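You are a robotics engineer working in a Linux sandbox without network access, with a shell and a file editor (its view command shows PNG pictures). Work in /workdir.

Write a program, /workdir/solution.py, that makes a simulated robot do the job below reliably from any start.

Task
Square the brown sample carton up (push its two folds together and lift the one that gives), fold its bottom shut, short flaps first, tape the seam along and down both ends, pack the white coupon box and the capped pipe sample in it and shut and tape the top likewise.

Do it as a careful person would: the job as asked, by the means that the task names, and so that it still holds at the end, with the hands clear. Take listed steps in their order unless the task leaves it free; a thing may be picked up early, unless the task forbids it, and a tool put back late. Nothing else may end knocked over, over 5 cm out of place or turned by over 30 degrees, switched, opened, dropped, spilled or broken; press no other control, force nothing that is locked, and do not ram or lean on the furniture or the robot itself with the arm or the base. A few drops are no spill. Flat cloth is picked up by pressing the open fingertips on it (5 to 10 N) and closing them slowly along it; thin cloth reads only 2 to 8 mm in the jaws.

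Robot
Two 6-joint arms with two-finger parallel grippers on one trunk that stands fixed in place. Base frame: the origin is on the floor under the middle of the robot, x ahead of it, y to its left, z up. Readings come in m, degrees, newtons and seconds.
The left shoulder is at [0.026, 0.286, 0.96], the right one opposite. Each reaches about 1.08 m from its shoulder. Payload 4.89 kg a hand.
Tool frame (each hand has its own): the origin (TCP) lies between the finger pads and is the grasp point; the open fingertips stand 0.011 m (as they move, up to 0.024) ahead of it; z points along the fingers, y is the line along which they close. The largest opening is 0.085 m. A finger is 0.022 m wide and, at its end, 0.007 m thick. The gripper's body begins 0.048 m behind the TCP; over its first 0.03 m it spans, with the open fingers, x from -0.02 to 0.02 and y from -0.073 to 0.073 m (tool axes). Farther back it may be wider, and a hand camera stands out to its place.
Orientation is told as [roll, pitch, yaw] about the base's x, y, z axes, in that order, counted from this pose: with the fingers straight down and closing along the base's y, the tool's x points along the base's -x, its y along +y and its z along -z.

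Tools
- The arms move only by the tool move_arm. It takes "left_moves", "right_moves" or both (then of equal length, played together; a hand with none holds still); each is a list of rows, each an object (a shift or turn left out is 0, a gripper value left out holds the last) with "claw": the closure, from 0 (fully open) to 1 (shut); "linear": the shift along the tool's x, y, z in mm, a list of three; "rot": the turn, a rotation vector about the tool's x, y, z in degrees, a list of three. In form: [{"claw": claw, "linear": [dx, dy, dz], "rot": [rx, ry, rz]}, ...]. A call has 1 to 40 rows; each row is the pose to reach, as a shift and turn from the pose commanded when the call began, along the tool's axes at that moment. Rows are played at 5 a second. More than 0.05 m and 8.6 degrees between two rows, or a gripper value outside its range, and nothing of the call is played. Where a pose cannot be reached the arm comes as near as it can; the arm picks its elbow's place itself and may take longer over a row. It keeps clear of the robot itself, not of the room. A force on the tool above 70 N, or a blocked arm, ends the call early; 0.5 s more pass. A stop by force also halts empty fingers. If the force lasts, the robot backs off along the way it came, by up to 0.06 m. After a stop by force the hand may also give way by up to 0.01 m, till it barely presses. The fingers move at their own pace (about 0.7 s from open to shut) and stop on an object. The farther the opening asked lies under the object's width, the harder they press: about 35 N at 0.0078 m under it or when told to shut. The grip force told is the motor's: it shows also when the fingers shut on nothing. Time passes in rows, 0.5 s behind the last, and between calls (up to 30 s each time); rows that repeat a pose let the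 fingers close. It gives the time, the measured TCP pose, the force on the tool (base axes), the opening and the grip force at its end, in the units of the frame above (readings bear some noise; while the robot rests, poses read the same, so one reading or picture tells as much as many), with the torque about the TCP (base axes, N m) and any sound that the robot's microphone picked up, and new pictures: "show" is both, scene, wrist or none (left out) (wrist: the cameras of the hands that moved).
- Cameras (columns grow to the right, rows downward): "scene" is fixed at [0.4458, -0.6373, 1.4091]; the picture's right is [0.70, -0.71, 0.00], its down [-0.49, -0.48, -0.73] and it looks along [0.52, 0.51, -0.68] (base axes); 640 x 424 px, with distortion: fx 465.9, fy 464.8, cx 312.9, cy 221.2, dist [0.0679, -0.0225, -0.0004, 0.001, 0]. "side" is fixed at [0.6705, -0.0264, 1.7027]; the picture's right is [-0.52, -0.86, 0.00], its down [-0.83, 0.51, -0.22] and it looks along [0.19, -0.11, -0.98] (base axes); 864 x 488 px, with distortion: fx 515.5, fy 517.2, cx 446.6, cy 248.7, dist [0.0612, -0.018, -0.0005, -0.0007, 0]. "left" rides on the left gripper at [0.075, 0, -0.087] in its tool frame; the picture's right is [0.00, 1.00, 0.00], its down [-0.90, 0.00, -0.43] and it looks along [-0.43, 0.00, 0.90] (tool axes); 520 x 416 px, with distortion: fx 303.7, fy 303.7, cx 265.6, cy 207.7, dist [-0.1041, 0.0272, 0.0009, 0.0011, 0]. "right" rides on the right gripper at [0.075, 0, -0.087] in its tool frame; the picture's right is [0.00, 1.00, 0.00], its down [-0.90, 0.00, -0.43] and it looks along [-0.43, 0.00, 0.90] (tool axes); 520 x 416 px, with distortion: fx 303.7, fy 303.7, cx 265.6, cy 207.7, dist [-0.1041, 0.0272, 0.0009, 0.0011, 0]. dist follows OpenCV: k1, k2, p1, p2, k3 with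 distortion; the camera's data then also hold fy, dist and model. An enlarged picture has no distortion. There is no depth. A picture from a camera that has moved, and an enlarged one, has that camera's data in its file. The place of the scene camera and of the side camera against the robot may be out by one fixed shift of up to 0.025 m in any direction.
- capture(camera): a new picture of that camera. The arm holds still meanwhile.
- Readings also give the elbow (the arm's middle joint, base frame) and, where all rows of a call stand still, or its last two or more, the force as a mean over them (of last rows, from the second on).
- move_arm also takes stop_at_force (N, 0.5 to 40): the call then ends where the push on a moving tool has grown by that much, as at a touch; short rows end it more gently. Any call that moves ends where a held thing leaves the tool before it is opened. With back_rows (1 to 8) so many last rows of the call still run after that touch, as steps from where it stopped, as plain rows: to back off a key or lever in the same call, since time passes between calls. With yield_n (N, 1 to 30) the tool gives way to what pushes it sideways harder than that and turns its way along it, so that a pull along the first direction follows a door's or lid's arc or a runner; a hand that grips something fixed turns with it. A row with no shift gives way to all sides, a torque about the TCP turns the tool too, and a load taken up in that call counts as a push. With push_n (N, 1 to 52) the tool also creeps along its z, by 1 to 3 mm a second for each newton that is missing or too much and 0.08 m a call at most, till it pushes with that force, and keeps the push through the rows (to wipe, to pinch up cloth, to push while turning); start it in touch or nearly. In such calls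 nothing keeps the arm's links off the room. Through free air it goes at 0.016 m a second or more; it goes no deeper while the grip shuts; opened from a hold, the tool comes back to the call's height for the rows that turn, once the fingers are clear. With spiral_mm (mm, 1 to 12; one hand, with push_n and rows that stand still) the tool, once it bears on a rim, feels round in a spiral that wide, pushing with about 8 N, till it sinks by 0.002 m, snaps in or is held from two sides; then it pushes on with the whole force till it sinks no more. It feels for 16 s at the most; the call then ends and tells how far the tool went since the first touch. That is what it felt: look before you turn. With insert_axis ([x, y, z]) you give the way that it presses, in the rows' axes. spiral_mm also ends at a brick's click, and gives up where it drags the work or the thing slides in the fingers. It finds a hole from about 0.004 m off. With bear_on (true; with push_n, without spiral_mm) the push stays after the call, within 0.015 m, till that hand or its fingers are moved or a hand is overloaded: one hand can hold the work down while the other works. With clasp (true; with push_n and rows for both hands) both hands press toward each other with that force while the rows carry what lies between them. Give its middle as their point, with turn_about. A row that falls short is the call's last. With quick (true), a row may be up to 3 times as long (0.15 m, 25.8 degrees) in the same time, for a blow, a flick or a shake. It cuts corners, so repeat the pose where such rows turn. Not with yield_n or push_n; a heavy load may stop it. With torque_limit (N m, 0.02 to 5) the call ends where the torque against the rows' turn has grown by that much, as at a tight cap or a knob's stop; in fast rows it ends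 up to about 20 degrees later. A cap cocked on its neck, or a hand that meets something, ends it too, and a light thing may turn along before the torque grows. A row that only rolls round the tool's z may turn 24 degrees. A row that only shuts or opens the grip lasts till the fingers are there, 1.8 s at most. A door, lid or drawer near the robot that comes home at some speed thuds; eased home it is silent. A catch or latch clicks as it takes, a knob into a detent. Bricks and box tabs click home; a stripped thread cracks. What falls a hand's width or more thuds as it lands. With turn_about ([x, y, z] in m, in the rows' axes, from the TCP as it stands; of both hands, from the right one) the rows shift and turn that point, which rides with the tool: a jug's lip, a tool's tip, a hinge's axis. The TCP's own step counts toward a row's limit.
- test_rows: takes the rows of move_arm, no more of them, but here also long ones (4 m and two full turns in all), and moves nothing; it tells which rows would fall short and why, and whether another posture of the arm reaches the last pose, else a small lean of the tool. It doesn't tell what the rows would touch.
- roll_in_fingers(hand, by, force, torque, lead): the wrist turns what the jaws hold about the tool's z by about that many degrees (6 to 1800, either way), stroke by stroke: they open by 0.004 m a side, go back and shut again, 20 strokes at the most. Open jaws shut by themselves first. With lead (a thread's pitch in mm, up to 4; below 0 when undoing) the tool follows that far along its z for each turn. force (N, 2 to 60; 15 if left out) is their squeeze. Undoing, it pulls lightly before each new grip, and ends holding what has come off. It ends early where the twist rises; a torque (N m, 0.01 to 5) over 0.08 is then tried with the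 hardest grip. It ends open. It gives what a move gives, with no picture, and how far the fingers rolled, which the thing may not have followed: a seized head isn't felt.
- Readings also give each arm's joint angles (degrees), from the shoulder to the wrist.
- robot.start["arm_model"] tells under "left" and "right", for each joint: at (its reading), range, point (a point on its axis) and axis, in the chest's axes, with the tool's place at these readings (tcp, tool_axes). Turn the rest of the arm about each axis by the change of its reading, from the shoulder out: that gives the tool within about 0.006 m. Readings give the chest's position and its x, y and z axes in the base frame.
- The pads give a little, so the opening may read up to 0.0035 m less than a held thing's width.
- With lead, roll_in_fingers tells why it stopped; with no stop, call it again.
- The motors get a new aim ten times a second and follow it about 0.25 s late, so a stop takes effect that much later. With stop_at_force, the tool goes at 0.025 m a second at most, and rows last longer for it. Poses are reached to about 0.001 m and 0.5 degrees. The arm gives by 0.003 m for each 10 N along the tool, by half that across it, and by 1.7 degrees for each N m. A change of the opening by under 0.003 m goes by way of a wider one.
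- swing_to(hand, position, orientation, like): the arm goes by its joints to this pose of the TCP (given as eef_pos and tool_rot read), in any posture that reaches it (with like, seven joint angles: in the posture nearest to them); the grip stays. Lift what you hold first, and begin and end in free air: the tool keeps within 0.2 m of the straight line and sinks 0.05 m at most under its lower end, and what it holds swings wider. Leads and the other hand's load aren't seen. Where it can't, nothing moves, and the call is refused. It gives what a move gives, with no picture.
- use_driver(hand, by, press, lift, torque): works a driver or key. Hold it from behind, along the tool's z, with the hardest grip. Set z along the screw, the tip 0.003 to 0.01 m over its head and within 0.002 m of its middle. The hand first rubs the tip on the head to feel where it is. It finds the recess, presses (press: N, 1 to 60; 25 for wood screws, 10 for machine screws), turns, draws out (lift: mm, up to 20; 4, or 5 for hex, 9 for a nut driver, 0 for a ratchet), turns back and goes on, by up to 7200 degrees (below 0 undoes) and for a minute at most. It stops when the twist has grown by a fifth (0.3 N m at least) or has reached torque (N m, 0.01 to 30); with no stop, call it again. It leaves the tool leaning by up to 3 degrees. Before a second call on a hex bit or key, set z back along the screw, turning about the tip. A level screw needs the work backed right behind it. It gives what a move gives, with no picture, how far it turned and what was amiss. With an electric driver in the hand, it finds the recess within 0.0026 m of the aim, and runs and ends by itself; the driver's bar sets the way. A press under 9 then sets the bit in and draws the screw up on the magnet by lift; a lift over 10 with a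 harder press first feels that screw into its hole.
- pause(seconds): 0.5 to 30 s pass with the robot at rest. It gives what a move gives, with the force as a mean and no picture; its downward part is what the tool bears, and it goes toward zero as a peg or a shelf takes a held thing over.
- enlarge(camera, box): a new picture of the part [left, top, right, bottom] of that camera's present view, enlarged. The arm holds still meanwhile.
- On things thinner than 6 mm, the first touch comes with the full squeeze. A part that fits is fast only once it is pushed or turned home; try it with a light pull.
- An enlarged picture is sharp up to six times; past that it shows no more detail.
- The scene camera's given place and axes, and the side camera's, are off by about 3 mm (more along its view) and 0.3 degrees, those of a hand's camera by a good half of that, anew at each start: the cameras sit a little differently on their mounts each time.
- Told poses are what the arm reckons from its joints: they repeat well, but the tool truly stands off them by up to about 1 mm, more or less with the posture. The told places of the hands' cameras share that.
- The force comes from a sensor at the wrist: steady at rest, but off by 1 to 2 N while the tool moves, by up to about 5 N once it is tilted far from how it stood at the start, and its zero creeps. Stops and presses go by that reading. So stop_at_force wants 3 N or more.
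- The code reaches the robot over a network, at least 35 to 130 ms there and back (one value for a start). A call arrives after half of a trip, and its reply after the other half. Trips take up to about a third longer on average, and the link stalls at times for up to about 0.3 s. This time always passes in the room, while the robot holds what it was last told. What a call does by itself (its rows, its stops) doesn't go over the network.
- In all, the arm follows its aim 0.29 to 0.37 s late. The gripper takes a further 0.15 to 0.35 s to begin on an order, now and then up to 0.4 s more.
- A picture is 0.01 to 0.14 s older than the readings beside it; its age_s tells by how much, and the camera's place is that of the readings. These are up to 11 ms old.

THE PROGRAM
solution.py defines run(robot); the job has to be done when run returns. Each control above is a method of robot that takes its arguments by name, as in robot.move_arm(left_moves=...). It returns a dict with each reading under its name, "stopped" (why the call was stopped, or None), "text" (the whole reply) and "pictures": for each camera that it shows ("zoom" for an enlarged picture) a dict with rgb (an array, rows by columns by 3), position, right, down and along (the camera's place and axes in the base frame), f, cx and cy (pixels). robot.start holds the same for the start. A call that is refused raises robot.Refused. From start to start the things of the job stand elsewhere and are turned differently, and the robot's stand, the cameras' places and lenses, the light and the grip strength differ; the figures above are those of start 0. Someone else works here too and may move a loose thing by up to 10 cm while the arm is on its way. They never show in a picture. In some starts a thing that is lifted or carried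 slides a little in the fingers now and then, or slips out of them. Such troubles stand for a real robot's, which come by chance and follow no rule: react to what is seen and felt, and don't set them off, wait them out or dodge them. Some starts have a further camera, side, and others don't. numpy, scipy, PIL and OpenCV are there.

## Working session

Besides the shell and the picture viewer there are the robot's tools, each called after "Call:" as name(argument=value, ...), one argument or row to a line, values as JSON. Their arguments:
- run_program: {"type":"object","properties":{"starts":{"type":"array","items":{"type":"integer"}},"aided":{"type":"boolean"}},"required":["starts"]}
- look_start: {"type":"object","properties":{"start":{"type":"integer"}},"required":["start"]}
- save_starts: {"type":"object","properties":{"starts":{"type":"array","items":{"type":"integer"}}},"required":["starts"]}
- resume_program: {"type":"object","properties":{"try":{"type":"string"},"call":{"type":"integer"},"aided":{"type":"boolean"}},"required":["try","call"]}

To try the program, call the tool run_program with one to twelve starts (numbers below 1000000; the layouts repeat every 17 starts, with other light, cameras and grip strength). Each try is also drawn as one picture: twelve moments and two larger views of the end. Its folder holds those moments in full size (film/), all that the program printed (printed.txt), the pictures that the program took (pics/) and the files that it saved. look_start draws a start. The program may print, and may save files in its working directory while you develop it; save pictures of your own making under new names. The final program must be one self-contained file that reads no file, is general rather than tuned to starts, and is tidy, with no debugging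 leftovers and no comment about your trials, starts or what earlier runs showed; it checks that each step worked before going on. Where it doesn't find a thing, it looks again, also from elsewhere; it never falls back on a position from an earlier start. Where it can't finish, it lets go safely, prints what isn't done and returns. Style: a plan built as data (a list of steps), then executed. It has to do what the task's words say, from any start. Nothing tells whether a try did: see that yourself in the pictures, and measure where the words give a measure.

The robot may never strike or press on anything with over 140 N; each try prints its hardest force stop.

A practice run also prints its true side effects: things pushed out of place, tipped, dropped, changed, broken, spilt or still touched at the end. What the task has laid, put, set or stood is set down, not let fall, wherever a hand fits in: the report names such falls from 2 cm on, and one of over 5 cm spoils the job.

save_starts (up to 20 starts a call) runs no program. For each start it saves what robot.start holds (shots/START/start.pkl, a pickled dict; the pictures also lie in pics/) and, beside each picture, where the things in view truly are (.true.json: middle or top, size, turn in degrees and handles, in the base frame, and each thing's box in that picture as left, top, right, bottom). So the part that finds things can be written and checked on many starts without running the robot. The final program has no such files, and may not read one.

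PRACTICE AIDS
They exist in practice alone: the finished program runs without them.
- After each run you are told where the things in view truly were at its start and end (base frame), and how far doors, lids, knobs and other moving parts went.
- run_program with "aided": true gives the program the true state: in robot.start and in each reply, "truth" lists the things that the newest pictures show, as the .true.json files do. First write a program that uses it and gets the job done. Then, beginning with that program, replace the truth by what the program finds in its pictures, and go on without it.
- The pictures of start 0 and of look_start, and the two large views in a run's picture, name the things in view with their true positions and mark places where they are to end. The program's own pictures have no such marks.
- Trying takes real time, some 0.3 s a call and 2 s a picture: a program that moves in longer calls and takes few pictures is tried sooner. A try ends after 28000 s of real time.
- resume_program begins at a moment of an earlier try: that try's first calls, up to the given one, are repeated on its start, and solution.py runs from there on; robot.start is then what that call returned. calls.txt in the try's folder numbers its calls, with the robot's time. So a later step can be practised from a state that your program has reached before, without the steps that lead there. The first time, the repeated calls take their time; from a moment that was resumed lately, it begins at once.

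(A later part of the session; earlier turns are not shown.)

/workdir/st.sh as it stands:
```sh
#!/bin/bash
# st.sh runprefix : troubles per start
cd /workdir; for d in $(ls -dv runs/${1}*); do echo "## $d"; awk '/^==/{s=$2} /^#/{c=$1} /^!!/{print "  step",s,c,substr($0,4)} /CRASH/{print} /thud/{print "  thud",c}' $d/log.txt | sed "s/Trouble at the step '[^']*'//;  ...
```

Call:
run_program(
  starts=[2,3,4,5,6,7,8,9],
  aided=true,
)

```text
start 2: the program ran to its end; ended at 890 s after 406 calls; force stops 0; side effects: none; picture: runs/034_start2/film.png
truly, at the start (base frame, m): brown sample carton middle [0.781, 0.004, 0.742], turned -99.0 degrees; white coupon box middle [0.809, 0.193, 0.756], turned -103.0 degrees; brown sample carton inside top [0.737, 0.011, 0.818], turned -99.0 degrees; capped pipe sample middle [0.73, 0.247, 0.762], turned 161.0 degrees; brown sample carton right wall middle [0.751, -0.179, 0.744], turned to 2.0 degrees (shut 90.0, open 0.0); brown sample carton right bottom flap middle [0.667, -0.165, 0.744], turned to -0.0 degrees (shut 90.0, open 0.0); brown sample carton back wall middle [0.757, -0.144, 0.751], turned to 178.0 degrees (shut 90.0, open 0.0); brown sample carton back bottom flap middle [0.669, -0.13, 0.751], turned to 0.0 degrees (shut 90.0, open 0.0); brown sample carton right top flap middle [0.835, -0.192, 0.744], turned to -0.0 degrees (shut 90.0, open 0.0); brown sample carton back top flap middle [0.845, -0.158, 0.751], turned to 0.0 degrees (shut 90.0, open 0.0); red tape gun middle [0.834, -0.436, 0.769], turned 10.0 degrees; brown sample carton left bottom flap middle [0.703, 0.052, 0.748], turned to 0.0 degrees (shut 90.0, open 0.0); brown sample carton front bottom flap middle [0.693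, 0.018, 0.742], turned to 0.0 degrees (shut 90.0, open 0.0); brown sample carton front top flap middle [0.869, -0.01, 0.742], turned to 0.0 degrees (shut 90.0, open 0.0); brown sample carton left wall middle [0.786, 0.039, 0.748], turned to 2.0 degrees (shut 90.0, open 0.0); brown sample carton left top flap middle [0.87, 0.025, 0.748], turned to 0.0 degrees (shut 90.0, open 0.0)
truly, at the end (base frame, m): brown sample carton middle [0.764, 0.029, 0.792], turned 2.0 degrees; white coupon box middle [0.769, -0.084, 0.763], turned -177.0 degrees; brown sample carton inside top [0.766, -0.048, 0.748], turned 2.0 degrees; capped pipe sample middle [0.764, -0.006, 0.765], turned -10.0 degrees; brown sample carton front top flap middle [0.765, -0.01, 0.843], turned to 90.3 degrees (shut 90.0, open 0.0); brown sample carton back top flap middle [0.769, -0.087, 0.843], turned to 90.1 degrees (shut 90.0, open 0.0); brown sample carton left top flap middle [0.693, -0.05, 0.839], turned to 90.0 degrees (shut 90.0, open 0.0); brown sample carton back wall middle [0.77, -0.125, 0.792], turned to 90.7 degrees (shut 90.0, open 0.0); brown sample carton left wall middle [0.655, -0.051, 0.792], turned to 89.3 degrees (shut 90.0, open 0.0); brown sample carton right top flap middle [0.841, -0.047, 0.839], turned to 90.0 degrees (shut 90.0, open 0.0)
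truly, parts that move: brown sample carton right wall turns from 90 (shut) to 0 (open) degrees: 2 at the start, 2 to 135 on the way, 89.3 at the end; brown sample carton right bottom flap turns from 90 (shut) to 0 (open) degrees: -0 at the start, -0.6 to 158 on the way, 89.7 at the end; brown sample carton back wall turns from 90 (shut) to 0 (open) degrees: 178 at the start, 45 to 178 on the way, 90.7 at the end; brown sample carton back bottom flap turns from 90 (shut) to 0 (open) degrees: 0 at the start, 0 to 90.3 on the way, 90 at the end; brown sample carton right top flap turns from 90 (shut) to 0 (open) degrees: -0 at the start, -0 to 156.7 on the way, 90 at the end; brown sample carton back top flap turns from 90 (shut) to 0 (open) degrees: 0 at the start, 0 to 90.3 on the way, 90.1 at the end; brown sample carton left bottom flap turns from 90 (shut) to 0 (open) degrees: 0 at the start, -1.6 to 158.5 on the way, 89.7 at the end; brown sample carton front bottom flap turns from 90 (shut) to 0 (open) degrees: 0 at the start, -0.3 to 90.3 on the way, 90 at the end
("Trouble at the step 'make room': a move ended early: stopped in row 19 (left hand): the held thing left the 
("Trouble at the step 'make room': a move ended early: stopped in row 8 (left hand): the held thing left the t
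("Trouble at the step 'tape the top': no tape was heard coming off the roll",)
("Trouble at the step 'tape the top': a move ended early: stopped in row 27 (right hand): the held thing left 
('DONE',)

start 3: the program ran to its end; ended at 803 s after 367 calls; force stops 0; side effects: none; picture: runs/034_start3/film.png
truly, at the start (base frame, m): brown sample carton middle [0.701, -0.291, 0.742], turned -73.0 degrees; white coupon box middle [0.844, -0.059, 0.756], turned 67.0 degrees; brown sample carton inside top [0.658, -0.304, 0.818], turned -73.0 degrees; capped pipe sample middle [0.651, -0.096, 0.762], turned -170.0 degrees; brown sample carton front bottom flap middle [0.616, -0.317, 0.742], turned to 0.0 degrees (shut 90.0, open 0.0); brown sample carton left bottom flap middle [0.609, -0.283, 0.748], turned to 0.0 degrees (shut 90.0, open 0.0); brown sample carton back bottom flap middle [0.66, -0.461, 0.751], turned to 0.0 degrees (shut 90.0, open 0.0); brown sample carton left wall middle [0.69, -0.258, 0.748], turned to 2.0 degrees (shut 90.0, open 0.0); brown sample carton back wall middle [0.745, -0.434, 0.751], turned to 178.0 degrees (shut 90.0, open 0.0); brown sample carton left top flap middle [0.771, -0.233, 0.748], turned to 0.0 degrees (shut 90.0, open 0.0); brown sample carton front top flap middle [0.785, -0.265, 0.742], turned to 0.0 degrees (shut 90.0, open 0.0); brown sample carton back top flap middle [0.83, -0.408, 0.751], turned to 0.0 degrees (shut 90.0, open 0.0)
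truly, at the end (base frame, m): brown sample carton middle [0.733, 0.026, 0.792], turned 2.0 degrees; white coupon box middle [0.74, -0.091, 0.763], turned -177.0 degrees; brown sample carton inside top [0.736, -0.051, 0.748], turned 2.0 degrees; capped pipe sample middle [0.732, -0.014, 0.765], turned 36.0 degrees; brown sample carton back top flap middle [0.739, -0.09, 0.843], turned to 90.1 degrees (shut 90.0, open 0.0); brown sample carton front top flap middle [0.735, -0.013, 0.843], turned to 90.3 degrees (shut 90.0, open 0.0); brown sample carton left top flap middle [0.663, -0.053, 0.839], turned to 90.0 degrees (shut 90.0, open 0.0); brown sample carton back wall middle [0.74, -0.128, 0.792], turned to 90.8 degrees (shut 90.0, open 0.0); brown sample carton left wall middle [0.625, -0.055, 0.792], turned to 89.2 degrees (shut 90.0, open 0.0); brown sample carton right top flap middle [0.81, -0.05, 0.839], turned to 90.0 degrees (shut 90.0, open 0.0)
truly, parts that move: brown sample carton front bottom flap turns from 90 (shut) to 0 (open) degrees: 0 at the start, -0.4 to 90.3 on the way, 90 at the end; brown sample carton left bottom flap turns from 90 (shut) to 0 (open) degrees: 0 at the start, -3.1 to 161.9 on the way, 89.7 at the end; brown sample carton back bottom flap turns from 90 (shut) to 0 (open) degrees: 0 at the start, 0 to 90.3 on the way, 90 at the end; brown sample carton left wall turns from 90 (shut) to 0 (open) degrees: 2 at the start, 2 to 135 on the way, 89.2 at the end; brown sample carton back wall turns from 90 (shut) to 0 (open) degrees: 178 at the start, 45 to 178 on the way, 90.8 at the end; brown sample carton left top flap turns from 90 (shut) to 0 (open) degrees: 0 at the start, 0 to 159.3 on the way, 90 at the end; brown sample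 carton front top flap turns from 90 (shut) to 0 (open) degrees: 0 at the start, -0.5 to 90.3 on the way, 90.3 at the end; brown sample carton back top flap turns from 90 (shut) to 0 (open) degrees: 0 at the start, 0 to 90.3 on the way, 90.1 at the end
("Trouble at the step 'make room': a move ended early: stopped in row 13 (left hand): the held thing left the 
('DONE',)

start 4: the program ran to its end; ended at 750 s after 322 calls; force stops 0; side effects: none; picture: runs/034_start4/film.png
truly, at the start (base frame, m): brown sample carton middle [0.857, -0.057, 0.742], turned -83.0 degrees; white coupon box middle [0.998, 0.248, 0.756], turned -28.0 degrees; brown sample carton inside top [0.813, -0.062, 0.818], turned -83.0 degrees; capped pipe sample middle [0.815, 0.23, 0.762], turned -21.0 degrees; brown sample carton front bottom flap middle [0.769, -0.067, 0.742], turned to 0.0 degrees (shut 90.0, open 0.0); brown sample carton left bottom flap middle [0.768, -0.032, 0.748], turned to 0.0 degrees (shut 90.0, open 0.0); brown sample carton back bottom flap middle [0.787, -0.216, 0.751], turned to 0.0 degrees (shut 90.0, open 0.0); brown sample carton right bottom flap middle [0.795, -0.25, 0.744], turned to -0.0 degrees (shut 90.0, open 0.0); brown sample carton left wall middle [0.853, -0.022, 0.748], turned to 2.0 degrees (shut 90.0, open 0.0); brown sample carton back wall middle [0.875, -0.205, 0.751], turned to 178.0 degrees (shut 90.0, open 0.0)
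truly, at the end (base frame, m): brown sample carton middle [0.737, 0.033, 0.792], turned 1.0 degrees; white coupon box middle [0.738, -0.084, 0.763], turned -178.0 degrees; brown sample carton inside top [0.738, -0.044, 0.748], turned 1.0 degrees; capped pipe sample middle [0.73, -0.009, 0.765], turned 170.0 degrees; brown sample carton front top flap middle [0.737, -0.005, 0.843], turned to 90.3 degrees (shut 90.0, open 0.0); brown sample carton back top flap middle [0.739, -0.082, 0.843], turned to 90.1 degrees (shut 90.0, open 0.0); brown sample carton left top flap middle [0.665, -0.045, 0.839], turned to 90.0 degrees (shut 90.0, open 0.0); brown sample carton back wall middle [0.74, -0.121, 0.792], turned to 90.4 degrees (shut 90.0, open 0.0); brown sample carton right top flap middle [0.812, -0.043, 0.839], turned to 90.0 degrees (shut 90.0, open 0.0); brown sample carton left wall middle [0.627, -0.045, 0.792], turned to 89.6 degrees (shut 90.0, open 0.0)
truly, parts that move: brown sample carton front bottom flap turns from 90 (shut) to 0 (open) degrees: 0 at the start, -1.2 to 90.3 on the way, 90 at the end; brown sample carton left bottom flap turns from 90 (shut) to 0 (open) degrees: 0 at the start, -2.4 to 162.8 on the way, 89.7 at the end; brown sample carton back bottom flap turns from 90 (shut) to 0 (open) degrees: 0 at the start, 0 to 90.3 on the way, 90 at the end; brown sample carton right bottom flap turns from 90 (shut) to 0 (open) degrees: -0 at the start, -0.5 to 156.2 on the way, 89.7 at the end; brown sample carton left wall turns from 90 (shut) to 0 (open) degrees: 2 at the start, 2 to 135 on the way, 89.6 at the end; brown sample carton back wall turns from 90 (shut) to 0 (open) degrees: 178 at the start, 45 to 178 on the way, 90.4 at the end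; brown sample carton left top flap turns from 90 (shut) to 0 (open) degrees: 0 at the start, 0 to 160.6 on the way, 90 at the end; brown sample carton front top flap turns from 90 (shut) to 0 (open) degrees: 0 at the start, -0.2 to 90.3 on the way, 90.3 at the end
('DONE',)

start 5: the program ran to its end; ended at 737 s after 319 calls; force stops 0; side effects: none; picture: runs/034_start5/film.png
truly, at the start (base frame, m): brown sample carton middle [0.765, -0.081, 0.742], turned -55.0 degrees; white coupon box middle [0.888, 0.122, 0.756], turned -102.0 degrees; brown sample carton inside top [0.729, -0.106, 0.818], turned -55.0 degrees; capped pipe sample middle [0.744, 0.186, 0.762], turned -25.0 degrees; brown sample carton front bottom flap middle [0.692, -0.131, 0.742], turned to 0.0 degrees (shut 90.0, open 0.0); brown sample carton left bottom flap middle [0.676, -0.1, 0.748], turned to 0.0 degrees (shut 90.0, open 0.0); brown sample carton back bottom flap middle [0.777, -0.255, 0.751], turned to 0.0 degrees (shut 90.0, open 0.0); brown sample carton right bottom flap middle [0.801, -0.281, 0.744], turned to -0.0 degrees (shut 90.0, open 0.0); brown sample carton left wall middle [0.745, -0.052, 0.748], turned to 2.0 degrees (shut 90.0, open 0.0); brown sample carton left top flap middle [0.815, -0.004, 0.748], turned to 0.0 degrees (shut 90.0, open 0.0); brown sample carton back wall middle [0.851, -0.204, 0.751], turned to 178.0 degrees (shut 90.0, open 0.0); brown sample carton front top flap middle [0.839, -0.03, 0.742], turned to 0.0 degrees (shut 90.0, open 0.0); red tape gun middle [0.876, -0.468, 0.769], turned 26.0 degrees
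truly, at the end (base frame, m): brown sample carton middle [0.736, 0.022, 0.792], turned 1.0 degrees; white coupon box middle [0.738, -0.096, 0.763], turned -178.0 degrees; brown sample carton inside top [0.738, -0.055, 0.748], turned 1.0 degrees; capped pipe sample middle [0.728, -0.018, 0.765], turned 170.0 degrees; brown sample carton back top flap middle [0.741, -0.094, 0.843], turned to 90.1 degrees (shut 90.0, open 0.0); brown sample carton front top flap middle [0.737, -0.016, 0.843], turned to 90.3 degrees (shut 90.0, open 0.0); brown sample carton left top flap middle [0.666, -0.056, 0.839], turned to 90.0 degrees (shut 90.0, open 0.0); brown sample carton back wall middle [0.742, -0.132, 0.792], turned to 91.3 degrees (shut 90.0, open 0.0); brown sample carton left wall middle [0.627, -0.057, 0.792], turned to 88.7 degrees (shut 90.0, open 0.0); brown sample carton right top flap middle [0.813, -0.055, 0.839], turned to 90.1 degrees (shut 90.0, open 0.0)
truly, parts that move: brown sample carton front bottom flap turns from 90 (shut) to 0 (open) degrees: 0 at the start, -0.5 to 90.4 on the way, 90 at the end; brown sample carton left bottom flap turns from 90 (shut) to 0 (open) degrees: 0 at the start, -2.7 to 161 on the way, 89.7 at the end; brown sample carton back bottom flap turns from 90 (shut) to 0 (open) degrees: 0 at the start, 0 to 90.3 on the way, 90 at the end; brown sample carton right bottom flap turns from 90 (shut) to 0 (open) degrees: -0 at the start, -0.4 to 159 on the way, 89.7 at the end; brown sample carton left wall turns from 90 (shut) to 0 (open) degrees: 2 at the start, 2 to 135 on the way, 88.7 at the end; brown sample carton left top flap turns from 90 (shut) to 0 (open) degrees: 0 at the start, 0 to 159.1 on the way, 90 at the end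; brown sample carton back wall turns from 90 (shut) to 0 (open) degrees: 178 at the start, 45 to 178 on the way, 91.3 at the end; brown sample carton front top flap turns from 90 (shut) to 0 (open) degrees: 0 at the start, -0.2 to 90.3 on the way, 90.3 at the end
('DONE',)

start 6: the program ran to its end; ended at 519 s after 234 calls; force stops 0; side effects: none; picture: runs/034_start6/film.png
truly, at the start (base frame, m): brown sample carton middle [0.806, -0.134, 0.742], turned -117.0 degrees; white coupon box middle [0.94, 0.062, 0.756], turned -16.0 degrees; brown sample carton inside top [0.767, -0.114, 0.818], turned -117.0 degrees; capped pipe sample middle [0.783, 0.182, 0.762], turned -20.0 degrees; brown sample carton right bottom flap middle [0.647, -0.261, 0.744], turned to -0.0 degrees (shut 90.0, open 0.0); brown sample carton back bottom flap middle [0.659, -0.228, 0.751], turned to 0.0 degrees (shut 90.0, open 0.0); brown sample carton right wall middle [0.723, -0.299, 0.744], turned to 2.0 degrees (shut 90.0, open 0.0); brown sample carton back wall middle [0.739, -0.268, 0.751], turned to 178.0 degrees (shut 90.0, open 0.0); brown sample carton right top flap middle [0.798, -0.337, 0.744], turned to -0.0 degrees (shut 90.0, open 0.0); brown sample carton back top flap middle [0.818, -0.308, 0.751], turned to 0.0 degrees (shut 90.0, open 0.0); brown sample carton front bottom flap middle [0.727, -0.094, 0.742], turned to 0.0 degrees (shut 90.0, open 0.0); brown sample carton left bottom flap middle [0.746, -0.064, 0.748], turned to 0.0 degrees (shut 90.0, open 0.0); brown sample carton left wall middle [0.822, -0.103, 0.748], turned to 2.0 degrees (shut 90.0, open 0.0); red tape gun middle [0.818, -0.575, 0.769], turned 17.0 degrees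; brown sample carton front top flap middle [0.886, -0.174, 0.742], turned to 0.0 degrees (shut 90.0, open 0.0)
truly, at the end (base frame, m): brown sample carton middle [0.731, 0.038, 0.866], turned 180.0 degrees; white coupon box middle [0.655, 0.193, 0.756], turned 0.0 degrees; brown sample carton inside top [0.73, -0.039, 0.911], turned 180.0 degrees; capped pipe sample middle [0.783, 0.182, 0.762], turned -20.0 degrees; brown sample carton front bottom flap middle [0.73, -0.001, 0.917], turned to 90.3 degrees (shut 90.0, open 0.0); brown sample carton right bottom flap middle [0.656, -0.039, 0.913], turned to 90.0 degrees (shut 90.0, open 0.0); brown sample carton back bottom flap middle [0.729, -0.078, 0.917], turned to 90.1 degrees (shut 90.0, open 0.0); brown sample carton back wall middle [0.729, -0.116, 0.866], turned to 90.6 degrees (shut 90.0, open 0.0); brown sample carton right wall middle [0.618, -0.039, 0.866], turned to 89.4 degrees (shut 90.0, open 0.0); brown sample carton left bottom flap middle [0.803, -0.039, 0.913], turned to 90.0 degrees (shut 90.0, open 0.0); brown sample carton left wall middle [0.842, -0.04, 0.866], turned to 89.4 degrees (shut 90.0, open 0.0); brown sample carton front top flap middle [0.731, 0.037, 0.778], turned to 1.6 degrees (shut 90.0, open 0.0); brown sample carton back top flap middle [0.729, -0.116, 0.778], turned to 0.4 degrees (shut 90.0, open 0.0); brown sample carton right top flap middle [0.618, -0.039, 0.782], turned to -0.0 degrees (shut 90.0, open 0.0)
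truly, parts that move: brown sample carton right bottom flap turns from 90 (shut) to 0 (open) degrees: -0 at the start, -0.3 to 155.9 on the way, 90 at the end; brown sample carton back bottom flap turns from 90 (shut) to 0 (open) degrees: 0 at the start, 0 to 90.3 on the way, 90.1 at the end; brown sample carton right wall turns from 90 (shut) to 0 (open) degrees: 2 at the start, 2 to 135 on the way, 89.4 at the end; brown sample carton back wall turns from 90 (shut) to 0 (open) degrees: 178 at the start, 45 to 178 on the way, 90.6 at the end; brown sample carton right top flap turns from 90 (shut) to 0 (open) degrees: -0 at the start, -0 to -0 on the way, -0 at the end; brown sample carton back top flap turns from 90 (shut) to 0 (open) degrees: 0 at the start, 0 to 2.3 on the way, 0.4 at the end; brown sample carton front bottom flap turns from 90 (shut) to 0 (open) degrees: 0 at the start, -1 to 90.3 on the way, 90.3 at the end; brown sample carton left bottom flap turns from 90 (shut) to 0 (open) degrees: 0 at the start, -2.1 to 160.6 on the way, 90 at the end
("Trouble at the step 'tape the bottom': the tape gun has slipped in the fingers",)
("Trouble at the step 'put the tape gun back after the bottom': a move ended early: stopped in row 23 (right h
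("Trouble at the step 'put the tape gun back after the bottom': the tape gun is nowhere in sight",)
("Trouble at the step 'put the tape gun back after the bottom': the tape gun is nowhere in sight",)
("Trouble at the step 'put the tape gun back after the bottom': the tape gun is nowhere in sight",)
('FAILED', 'put the tape gun back after the bottom')

start 7: the program ran to its end; ended at 758 s after 336 calls; force stops 0; side effects: none; picture: runs/034_start7/film.png
truly, at the start (base frame, m): brown sample carton middle [0.804, -0.144, 0.742], turned -80.0 degrees; white coupon box middle [0.867, 0.025, 0.756], turned -179.0 degrees; brown sample carton inside top [0.76, -0.152, 0.818], turned -80.0 degrees; capped pipe sample middle [0.691, 0.097, 0.762], turned -112.0 degrees; brown sample carton back bottom flap middle [0.741, -0.307, 0.751], turned to 0.0 degrees (shut 90.0, open 0.0); brown sample carton front bottom flap middle [0.716, -0.159, 0.742], turned to 0.0 degrees (shut 90.0, open 0.0); brown sample carton left bottom flap middle [0.714, -0.124, 0.748], turned to 0.0 degrees (shut 90.0, open 0.0); brown sample carton back wall middle [0.829, -0.292, 0.751], turned to 178.0 degrees (shut 90.0, open 0.0); brown sample carton left wall middle [0.798, -0.11, 0.748], turned to 2.0 degrees (shut 90.0, open 0.0)
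truly, at the end (base frame, m): brown sample carton middle [0.737, 0.029, 0.792], turned 0.0 degrees; white coupon box middle [0.743, -0.086, 0.763], turned 1.0 degrees; brown sample carton inside top [0.737, -0.048, 0.748], turned 0.0 degrees; capped pipe sample middle [0.74, -0.012, 0.765], turned 87.0 degrees; brown sample carton back top flap middle [0.738, -0.087, 0.843], turned to 90.1 degrees (shut 90.0, open 0.0); brown sample carton front top flap middle [0.737, -0.009, 0.843], turned to 90.3 degrees (shut 90.0, open 0.0); brown sample carton left top flap middle [0.664, -0.048, 0.839], turned to 90.0 degrees (shut 90.0, open 0.0); brown sample carton back wall middle [0.738, -0.125, 0.792], turned to 90.4 degrees (shut 90.0, open 0.0); brown sample carton right top flap middle [0.811, -0.048, 0.839], turned to 90.0 degrees (shut 90.0, open 0.0); brown sample carton left wall middle [0.626, -0.048, 0.792], turned to 89.6 degrees (shut 90.0, open 0.0)
truly, parts that move: brown sample carton back bottom flap turns from 90 (shut) to 0 (open) degrees: 0 at the start, 0 to 90.3 on the way, 90 at the end; brown sample carton front bottom flap turns from 90 (shut) to 0 (open) degrees: 0 at the start, -0.3 to 90.3 on the way, 90 at the end; brown sample carton left bottom flap turns from 90 (shut) to 0 (open) degrees: 0 at the start, -2.8 to 155.6 on the way, 89.7 at the end; brown sample carton back wall turns from 90 (shut) to 0 (open) degrees: 178 at the start, 45 to 178 on the way, 90.4 at the end; brown sample carton left wall turns from 90 (shut) to 0 (open) degrees: 2 at the start, 2 to 135 on the way, 89.6 at the end; brown sample carton left top flap turns from 90 (shut) to 0 (open) degrees: 0 at the start, 0 to 156.1 on the way, 90 at the end; brown sample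 carton front top flap turns from 90 (shut) to 0 (open) degrees: 0 at the start, 0 to 90.3 on the way, 90.3 at the end; brown sample carton back top flap turns from 90 (shut) to 0 (open) degrees: 0 at the start, -0.1 to 90.3 on the way, 90.1 at the end
('DONE',)

start 8: the program ran to its end; ended at 739 s after 327 calls; force stops 0; side effects: none; picture: runs/034_start8/film.png
truly, at the start (base frame, m): brown sample carton middle [0.777, -0.087, 0.742], turned -112.0 degrees; white coupon box middle [0.692, 0.123, 0.756], turned -117.0 degrees; brown sample carton inside top [0.735, -0.071, 0.818], turned -112.0 degrees; capped pipe sample middle [0.913, 0.104, 0.762], turned 90.0 degrees; brown sample carton back wall middle [0.721, -0.226, 0.751], turned to 178.0 degrees (shut 90.0, open 0.0); brown sample carton right bottom flap middle [0.629, -0.227, 0.744], turned to -0.0 degrees (shut 90.0, open 0.0); brown sample carton back top flap middle [0.803, -0.259, 0.751], turned to 0.0 degrees (shut 90.0, open 0.0); brown sample carton back bottom flap middle [0.639, -0.193, 0.751], turned to 0.0 degrees (shut 90.0, open 0.0); red tape gun middle [0.839, -0.435, 0.769], turned 26.0 degrees; brown sample carton left bottom flap middle [0.711, -0.023, 0.748], turned to 0.0 degrees (shut 90.0, open 0.0); brown sample carton front top flap middle [0.859, -0.12, 0.742], turned to 0.0 degrees (shut 90.0, open 0.0); brown sample carton front bottom flap middle [0.694, -0.054, 0.742], turned to 0.0 degrees (shut 90.0, open 0.0); brown sample carton left wall middle [0.79, -0.055, 0.748], turned to 2.0 degrees (shut 90.0, open 0.0); brown sample carton left top flap middle [0.869, -0.086, 0.748], turned to 0.0 degrees (shut 90.0, open 0.0)
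truly, at the end (base frame, m): brown sample carton middle [0.737, 0.024, 0.792], turned 1.0 degrees; white coupon box middle [0.738, -0.091, 0.763], turned 2.0 degrees; brown sample carton inside top [0.738, -0.052, 0.748], turned 1.0 degrees; capped pipe sample middle [0.732, -0.013, 0.765], turned -71.0 degrees; brown sample carton back top flap middle [0.74, -0.091, 0.843], turned to 90.1 degrees (shut 90.0, open 0.0); brown sample carton front top flap middle [0.737, -0.014, 0.843], turned to 90.3 degrees (shut 90.0, open 0.0); brown sample carton left top flap middle [0.665, -0.053, 0.839], turned to 90.0 degrees (shut 90.0, open 0.0); brown sample carton back wall middle [0.74, -0.129, 0.792], turned to 90.7 degrees (shut 90.0, open 0.0); brown sample carton right top flap middle [0.812, -0.052, 0.839], turned to 90.0 degrees (shut 90.0, open 0.0); brown sample carton left wall middle [0.627, -0.054, 0.792], turned to 89.3 degrees (shut 90.0, open 0.0)
truly, parts that move: brown sample carton back wall turns from 90 (shut) to 0 (open) degrees: 178 at the start, 45 to 178 on the way, 90.7 at the end; brown sample carton right bottom flap turns from 90 (shut) to 0 (open) degrees: -0 at the start, -1.2 to 157.5 on the way, 89.7 at the end; brown sample carton back top flap turns from 90 (shut) to 0 (open) degrees: 0 at the start, 0 to 90.3 on the way, 90.1 at the end; brown sample carton back bottom flap turns from 90 (shut) to 0 (open) degrees: 0 at the start, 0 to 90.3 on the way, 90 at the end; brown sample carton left bottom flap turns from 90 (shut) to 0 (open) degrees: 0 at the start, -2.7 to 159.7 on the way, 89.7 at the end; brown sample carton front top flap turns from 90 (shut) to 0 (open) degrees: 0 at the start, -0.1 to 90.3 on the way, 90.3 at the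 end; brown sample carton front bottom flap turns from 90 (shut) to 0 (open) degrees: 0 at the start, 0 to 90.3 on the way, 90 at the end; brown sample carton left wall turns from 90 (shut) to 0 (open) degrees: 2 at the start, 2 to 135 on the way, 89.3 at the end
('DONE',)

start 9: the program ran to its end; ended at 739 s after 333 calls; force stops 0; side effects: none; picture: runs/034_start9/film.png
truly, at the start (base frame, m): brown sample carton middle [0.849, -0.163, 0.742], turned -103.0 degrees; white coupon box middle [0.785, 0.046, 0.756], turned -173.0 degrees; brown sample carton inside top [0.805, -0.153, 0.818], turned -103.0 degrees; capped pipe sample middle [0.803, 0.13, 0.762], turned -56.0 degrees; brown sample carton back bottom flap middle [0.729, -0.29, 0.751], turned to 0.0 degrees (shut 90.0, open 0.0); brown sample carton right bottom flap middle [0.725, -0.325, 0.744], turned to -0.0 degrees (shut 90.0, open 0.0); brown sample carton left bottom flap middle [0.773, -0.11, 0.748], turned to 0.0 degrees (shut 90.0, open 0.0); brown sample carton front bottom flap middle [0.762, -0.144, 0.742], turned to 0.0 degrees (shut 90.0, open 0.0); brown sample carton left wall middle [0.856, -0.129, 0.748], turned to 2.0 degrees (shut 90.0, open 0.0); brown sample carton back wall middle [0.816, -0.309, 0.751], turned to 178.0 degrees (shut 90.0, open 0.0); brown sample carton right wall middle [0.808, -0.344, 0.744], turned to 2.0 degrees (shut 90.0, open 0.0)
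truly, at the end (base frame, m): brown sample carton middle [0.738, 0.022, 0.792], turned 1.0 degrees; white coupon box middle [0.734, -0.086, 0.763], turned 0.0 degrees; brown sample carton inside top [0.738, -0.055, 0.748], turned 1.0 degrees; capped pipe sample middle [0.733, -0.019, 0.765], turned 168.0 degrees; brown sample carton back top flap middle [0.74, -0.103, 0.868], turned to 48.9 degrees (shut 90.0, open 0.0); brown sample carton front top flap middle [0.738, -0.007, 0.868], turned to 48.9 degrees (shut 90.0, open 0.0); brown sample carton left top flap middle [0.665, -0.055, 0.841], turned to 87.1 degrees (shut 90.0, open 0.0); brown sample carton back wall middle [0.74, -0.132, 0.792], turned to 90.4 degrees (shut 90.0, open 0.0); brown sample carton right top flap middle [0.813, -0.054, 0.841], turned to 87.1 degrees (shut 90.0, open 0.0); brown sample carton left wall middle [0.627, -0.056, 0.792], turned to 89.6 degrees (shut 90.0, open 0.0)
truly, parts that move: brown sample carton back bottom flap turns from 90 (shut) to 0 (open) degrees: 0 at the start, 0 to 90.3 on the way, 90 at the end; brown sample carton right bottom flap turns from 90 (shut) to 0 (open) degrees: -0 at the start, -0.9 to 157.9 on the way, 89.7 at the end; brown sample carton left bottom flap turns from 90 (shut) to 0 (open) degrees: 0 at the start, -2.7 to 159.7 on the way, 89.7 at the end; brown sample carton front bottom flap turns from 90 (shut) to 0 (open) degrees: 0 at the start, -0.7 to 90.4 on the way, 90 at the end; brown sample carton left wall turns from 90 (shut) to 0 (open) degrees: 2 at the start, 2 to 135 on the way, 89.6 at the end; brown sample carton back wall turns from 90 (shut) to 0 (open) degrees: 178 at the start, 45 to 178 on the way, 90.4 at the end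; brown sample carton right wall turns from 90 (shut) to 0 (open) degrees: 2 at the start, 2 to 135 on the way, 89.6 at the end; brown sample carton left top flap turns from 90 (shut) to 0 (open) degrees: 0 at the start, 0 to 160.9 on the way, 87.1 at the end
("Trouble at the step 'tape the top': a move ended early: stopped in row 9 (right hand): the held thing left t
("Trouble at the step 'tape the top': the tape gun is nowhere in sight",)
("Trouble at the step 'tape the top': the tape gun is nowhere in sight",)
("Trouble at the step 'tape the top': the tape gun is nowhere in sight",)
('FAILED', 'tape the top')
```

```bash
cd /workdir; ./st.sh 034
```

```text
## runs/034_start2
  step 1 #19 : : stopped in row 19 (left hand): the held thing left the tool
  step 1 #35 : : stopped in row 8 (left hand): the held thing left the tool
  step 18 #319 : no tape was heard coming off the roll
  thud #325
  step 18 #325 : : stopped in row 27 (right hand): the held thing left the tool
  step 19 #404 DONE
## runs/034_start3
  step 1 #24 : : stopped in row 13 (left hand): the held thing left the tool
  step 19 #365 DONE
## runs/034_start4
  step 19 #320 DONE
## runs/034_start5
  step 19 #317 DONE
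## runs/034_start6
  step 8 #98 : the tape gun has slipped in the fingers
  thud #173
  step 9 #173 : : stopped in row 23 (right hand): the held thing left the tool
  step 9 #190 : the tape gun is nowhere in sight
  step 9 #208 : the tape gun is nowhere in sight
  step 9 #226 : the tape gun is nowhere in sight
  step 9 #232 FAILED put the tape gun back after the bottom
## runs/034_start7
  step 19 #334 DONE
## runs/034_start8
  step 19 #325 DONE
## runs/034_start9
  thud #272
  step 18 #272 : : stopped in row 9 (right hand): the held thing left the tool
  step 18 #289 : the tape gun is nowhere in sight
  step 18 #307 : the tape gun is nowhere in sight
  step 18 #325 : the tape gun is nowhere in sight
  step 18 #331 FAILED tape the top
```

```bash
cd /workdir; cp -r src old/src_ctx4b; c(){ sed 's/; the commanded pose is now the measured one//; s/W=.*C\[/C[/' | cut -c1-200; }; grep -h "held \[" runs/034_start{4,5}/log.txt | cut -c1-80; echo; grep -A12 "== 18" runs/034_start9/log.txt | c; echo; grep -B2 -A3 "== 9" runs/034_start6/log.txt | c; grep "held \[" runs/034_start6/log.txt; echo;  sed -n '/== 18/,/^#329/p' runs/034_start2/log.txt | c | sed 's/L\[[^R]*R\[/R[/'
```

```text
  look17 held [-1.   2.7  1.4  1. ] cost 0.41 err [-1.6 -3.5]
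  look18 held [-1.   2.   2.   0.2] cost 0.47 err [-1.  -0.8]
  look19 held [-0.9  2.4  1.5  0.3] cost 0.43 err [-1.1 -1.1]
  look20 held [-1.4  0.2  1.1  0.7] cost 0.43 err [-0.9 -0.9]
  look21 held [-1.6  0.8  0.9  0.4] cost 0.29 err [-1.8 -2.8]
  look40 held [-1.8  2.9  1.9  0.8] cost 0.40 err [-1.7 -1. ]
  look41 held [-1.6  2.2  3.1 -0. ] cost 0.49 err [-1.4  2.6]
  look42 held [-1.1  2.4  2.4  0.3] cost 0.44 err [-1.   2.1]
  look43 held [-1.7  0.3  1.5  0.9] cost 0.56 err [-1.4 -1.9]
  look44 held [-1.9  0.9  1.4  0.6] cost 0.32 err [-1.8 -3.1]
  look16 held [ -2.9   0.4   2.  -10.6] cost 0.33 err [-0.9 10.2]
  look17 held [-2.3  1.1  0.6 -9.4] cost 0.24 err [-1.1  4. ]
  look18 held [-2.4  1.   0.  -9. ] cost 0.20 err [-1.   1.5]
  look19 held [-3.1  0.2  0.  -8.3] cost 0.40 err [-1.3  2.2]
  look20 held [ -3.4   0.3   1.5 -10.3] cost 0.22 err [-0.6 10. ]
  look39 held [ -3.6   0.5   2.9 -12. ] cost 0.29 err [-1.1 10.9]
  look40 held [ -3.3   1.    1.7 -10.6] cost 0.27 err [-1.   4.4]
  look41 held [ -3.3   0.9   0.8 -10.4] cost 0.33 err [-1.7  3.8]
  look42 held [ -3.8   0.5   2.4 -10.6] cost 0.33 err [-0.6  8.2]
  look43 held [ -3.8   0.4   2.4 -11.5] cost 0.27 err [-0.3  8.5]

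== 18 tape the top @261
#262  R[644,-645,988] F[0.0,0.2,-0.3] o85.2 C[738,22,792] y1 t90
  look40 tape gun [ 0.723  -0.665  22.4137] [0.58] err (array([-2., -2.]), 22.0) 3.2s
#264  R[754,-650,838] F[1.7,-0.5,2.1] o59.2 bt=49 ft=49 lt=87 C[738,22,792] y1 t90
  look41 tape gun [ 0.729 -0.664 21.816] [0.4] err (array([ 4., -1.]), 22.0) 2.1s
#266  R[760,-650,838] F[0.5,-0.3,1.6] o59.2 bt=49 ft=49 lt=87 C[738,22,792] y1 t90
  look42 tape gun [ 0.726  -0.665  22.4137] [0.4] err (array([ 1., -2.]), 22.0) 2.2s
#268  R[760,-650,768] F[1.0,0.0,2.0] o59.2 bt=49 ft=49 lt=87 C[738,22,792] y1 t90
#269  R[760,-650,768] F[0.7,0.0,2.1] o22.1 bt=49 ft=49 lt=87 C[738,22,792] y1 t90
#270  R[760,-651,1018] F[0.4,-0.2,-2.7] o22.1 C[738,22,792] y1 t90
  look43 held [-1.7  2.5  0.4 -6.5] cost 0.21 err [-2.8  8.7]
#272  R[776,-479,1061] F[0.1,0.0,1.7] o0.0 | heard: thud stopped in row 9 (right hand): the held thing left the tool C[738,22,792] y1 t90
!! Trouble at the step 'tape the top': a move ended early: stopped in row 9 (right hand): the held thing left the tool

#171  R[642,-241,1174] F[0.7,0.3,-4.3] o22.1 C[731,38,866] y180 t90
  look25 held [-2.2 -2.2  0.8 -7.5] cost 0.50 err [-2.4  4. ]
== 9 put the tape gun back after the bottom @172
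#173  R[765,-608,875] F[0.7,-0.4,-0.3] o0.0 | heard: thud stopped in row 23 (right hand): the held thing left the tool C[731,38,866] y180 t90
!! Trouble at the step 'put the tape gun back after the bottom': a move ended early: stopped in row 23 (right hand): the held thing left the tool
#174  L[635,150,1159] F[0.9,0.6,1.6] o68.3 R[765,-608,876] F[1.0,0.1,0.0] o68.1 C[731,38,866] y180 t90
  look17 held [-15.5  -1.1  25.5 -34.1] cost 0.44 err [-3.  40.3]
  look18 held [  0.   7. -15.  24.] cost 6.33 err [   9.3 -192. ]
  look22 held [-1.7 -0.1  1.9 -8.8] cost 0.22 err [-1.4  8.2]
  look23 held [-1.7 -0.6  0.1 -7.9] cost 0.18 err [-2.   1.2]
  look24 held [-1.6 -1.1  0.7 -7.9] cost 0.18 err [-1.6  1.2]
  look25 held [-2.2 -2.2  0.8 -7.5] cost 0.50 err [-2.4  4. ]

== 18 tape the top @264
#265  R[670,-465,990] F[0.4,0.7,0.1] o85.2 C[738,29,792] y0 t90
  look40 tape gun [ 0.747  -0.473   9.5632] [0.62] err (array([ 0., -1.]), 10.0) 2.9s
#267  R[782,-468,840] F[1.2,1.0,-1.0] o59.2 C[738,29,792] y0 t90
  look41 tape gun [ 0.745 -0.474  9.862] [0.4] err (array([-2., -2.]), 10.0) 2.3s
#269  R[782,-468,770] F[1.0,1.3,-1.3] o59.2 C[738,29,792] y0 t90
#270  R[782,-468,771] F[0.0,2.2,0.0] o22.0 C[738,29,792] y0 t90
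#271  R[781,-468,1021] F[0.8,1.1,-5.8] o22.0 C[738,29,792] y0 t90
  look42 held [-0.8  0.8  3.4 -7.5] cost 0.33 err [1.4 9.7]
#273  R[799,-254,1119] F[-2.9,-0.8,-7.2] o22.0 C[738,29,792] y0 t90
  look43 held [-1.3  1.1  0.8 -6.9] cost 0.17 err [1.4 2.4]
#275  R[799,-253,1119] F[-2.7,-0.3,-7.1] o22.0 C[738,29,792] y0 t90
#276  R[799,-253,1119] F[-2.6,-0.6,-7.6] o22.0 C[738,29,792] y0 t90
#277  R[799,-253,1119] F[-2.9,-0.2,-7.7] o22.0 C[738,29,792] y0 t90
#278  R[893,-51,1100] F[-3.0,-0.4,-7.2] o22.0 C[738,29,792] y0 t90
  look44 held [-1.2  1.   0.7 -6.8] cost 0.17 err [1.1 1.7]
#280  R[889,-50,994] F[-2.5,-0.2,-7.0] o22.0 C[738,29,792] y0 t90
#281  R[871,-51,994] F[-2.8,0.0,-7.3] o22.0 C[738,29,792] y0 t90
#282  R[869,-51,995] F[-2.3,-0.1,-7.3] o22.0 C[738,29,792] y0 t90
#283  R[866,-51,994] F[-0.6,-0.3,-7.4] o22.0 C[738,29,792] y0 t90
#284  R[864,-50,994] F[0.5,-0.7,-7.6] o22.0 C[738,29,792] y0 t90
#285  R[861,-51,996] F[2.1,-0.1,-7.5] o22.0 | heard: rip C[738,29,792] y0 t90
#286  R[860,-51,996] F[2.4,-0.4,-8.2] o22.0 C[738,29,792] y0 t90
#287  R[858,-51,995] F[3.5,-0.2,-6.4] o22.0 C[738,29,792] y0 t90
#288  R[858,-52,1010] F[2.9,-0.2,-8.0] o22.0 | heard: snap, rip C[738,29,792] y0 t90
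#289  R[857,-51,1026] F[3.7,0.1,-7.7] o22.4 C[738,29,792] y0 t90
#290  R[857,-51,1042] F[3.9,-0.4,-8.7] o22.4 | heard: rip C[738,29,792] y0 t90
#291  R[861,-51,1060] F[-3.2,-0.4,-7.1] o22.0 | heard: rip C[738,29,792] y0 t90
#292  R[852,-51,1061] F[-0.4,0.0,-2.1] o22.0 C[738,29,792] y0 t90
#293  R[852,-51,1061] F[-0.3,0.1,-1.0] o22.0 C[738,29,792] y0 t90
#294  R[835,-52,1062] F[-1.9,-0.1,3.0] o22.0 C[738,29,792] y0 t90
#295  R[818,-52,1062] F[-1.5,-0.2,1.7] o22.0 | heard: rip C[738,29,792] y0 t90
#296  R[801,-52,1062] F[-1.1,-0.2,1.0] o22.0 | heard: rip C[738,29,792] y0 t90
#297  R[784,-52,1062] F[-1.7,-0.2,-0.3] o22.0 | heard: rip C[737,29,792] y0 t90
#298  R[767,-53,1062] F[-2.0,-0.1,-0.2] o22.0 | heard: rip C[737,29,792] y0 t90
#299  R[767,-53,1062] F[-2.7,-0.2,-5.2] o22.0 | stopped in row 4 (left hand): the held thing left the tool C[737,29,792] y0 t90
#300  R[768,-53,1062] F[-2.8,-0.6,-5.8] o22.0 C[737,29,792] y0 t90
#301  R[767,-51,1062] F[-2.9,-0.9,-0.4] o22.0 C[737,29,792] y0 t90
#302  R[723,-52,1060] F[-1.8,0.7,-0.1] o22.0 | heard: rip C[737,29,792] y0 t90
#303  R[682,-52,1056] F[-1.7,-0.2,-0.3] o22.0 | heard: rip C[737,29,792] y0 t90
#304  R[642,-52,1049] F[-1.6,0.0,-1.0] o22.0 | heard: rip C[737,29,792] y0 t90
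#305  R[603,-53,1039] F[-1.7,-0.2,-0.3] o22.0 | heard: rip C[737,29,792] y0 t90
#306  R[566,-52,1027] F[-1.6,0.0,-1.3] o22.0 | heard: rip C[737,29,792] y0 t90
#307  R[530,-53,1012] F[-1.6,-0.3,-2.6] o22.0 | heard: rip C[737,29,792] y0 t90
#308  R[529,-53,1012] F[-2.1,0.1,-1.9] o22.0 C[737,29,792] y0 t90
#309  R[529,-53,1011] F[-3.0,-0.2,-0.8] o22.0 C[737,29,792] y0 t90
#310  R[495,-53,994] F[-2.1,1.1,-2.7] o22.0 C[737,29,792] y0 t90
#311  R[494,-53,994] F[-2.8,0.7,-1.2] o22.0 C[737,29,792] y0 t90
#312  L[762,-7,868] F[-1.3,-1.9,-0.4] o85.2 C[737,29,792] y0 t90
#313  L[763,-8,859] F[-3.2,-1.3,12.9] o85.5 C[737,29,792] y0 t90
#314  L[763,-8,859] F[-4.6,-1.7,21.7] o85.5 C[737,29,792] y0 t90
#315  R[468,-54,988] F[-5.8,0.2,0.0] o22.0 | heard: rip C[738,29,792] y0 t90
#316  R[467,-53,986] F[-17.3,0.2,11.4] o22.0 C[738,29,792] y0 t90
#317  R[461,-53,977] F[-25.7,0.1,21.2] o22.7 C[738,30,792] y1 t90
#318  R[458,-53,963] F[-26.3,1.5,21.0] o24.8 C[742,30,792] y1 t90
#319  R[454,-53,949] F[-29.4,1.2,20.8] o28.3 C[745,30,792] y1 t90
!! Trouble at the step 'tape the top': no tape was heard coming off the roll
#320  R[457,-52,948] F[-21.2,1.9,15.4] o28.9 C[749,29,792] y2 t90
#321  R[464,-54,936] F[-2.6,-0.1,-9.5] o22.0 | stopped in row 3 (left hand): the held thing left the tool C[764,29,792] y2 t90
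#322  R[464,-54,936] F[-2.3,0.6,-8.7] o22.0 C[764,29,792] y2 t90
#323  R[464,-54,936] F[-2.2,0.4,-9.0] o22.0 C[764,29,792] y2 t90
#324  R[464,-53,1120] F[-2.2,0.6,-9.6] o22.0 | heard: snap C[764,29,792] y2 t90
#325  R[777,-467,853] F[0.5,1.4,-1.4] o0.0 | heard: thud stopped in row 27 (right hand): the held thing left the tool C[764,29,792] y2 t90
!! Trouble at the step 'tape the top': a move ended early: stopped in row 27 (right hand): the held thing left the tool
#326  R[777,-467,853] F[0.8,1.4,-1.5] o67.6 C[764,29,792] y2 t90
#327  L[636,150,1158] F[-0.3,-0.6,-0.2] o68.4 C[764,29,792] y2 t90
#328  L[634,150,1160] F[-0.9,-0.8,-0.3] o85.2 C[764,29,792] y2 t90
#329  R[776,-467,973] F[1.1,1.3,-2.0] o67.6 C[764,29,792] y2 t90
```

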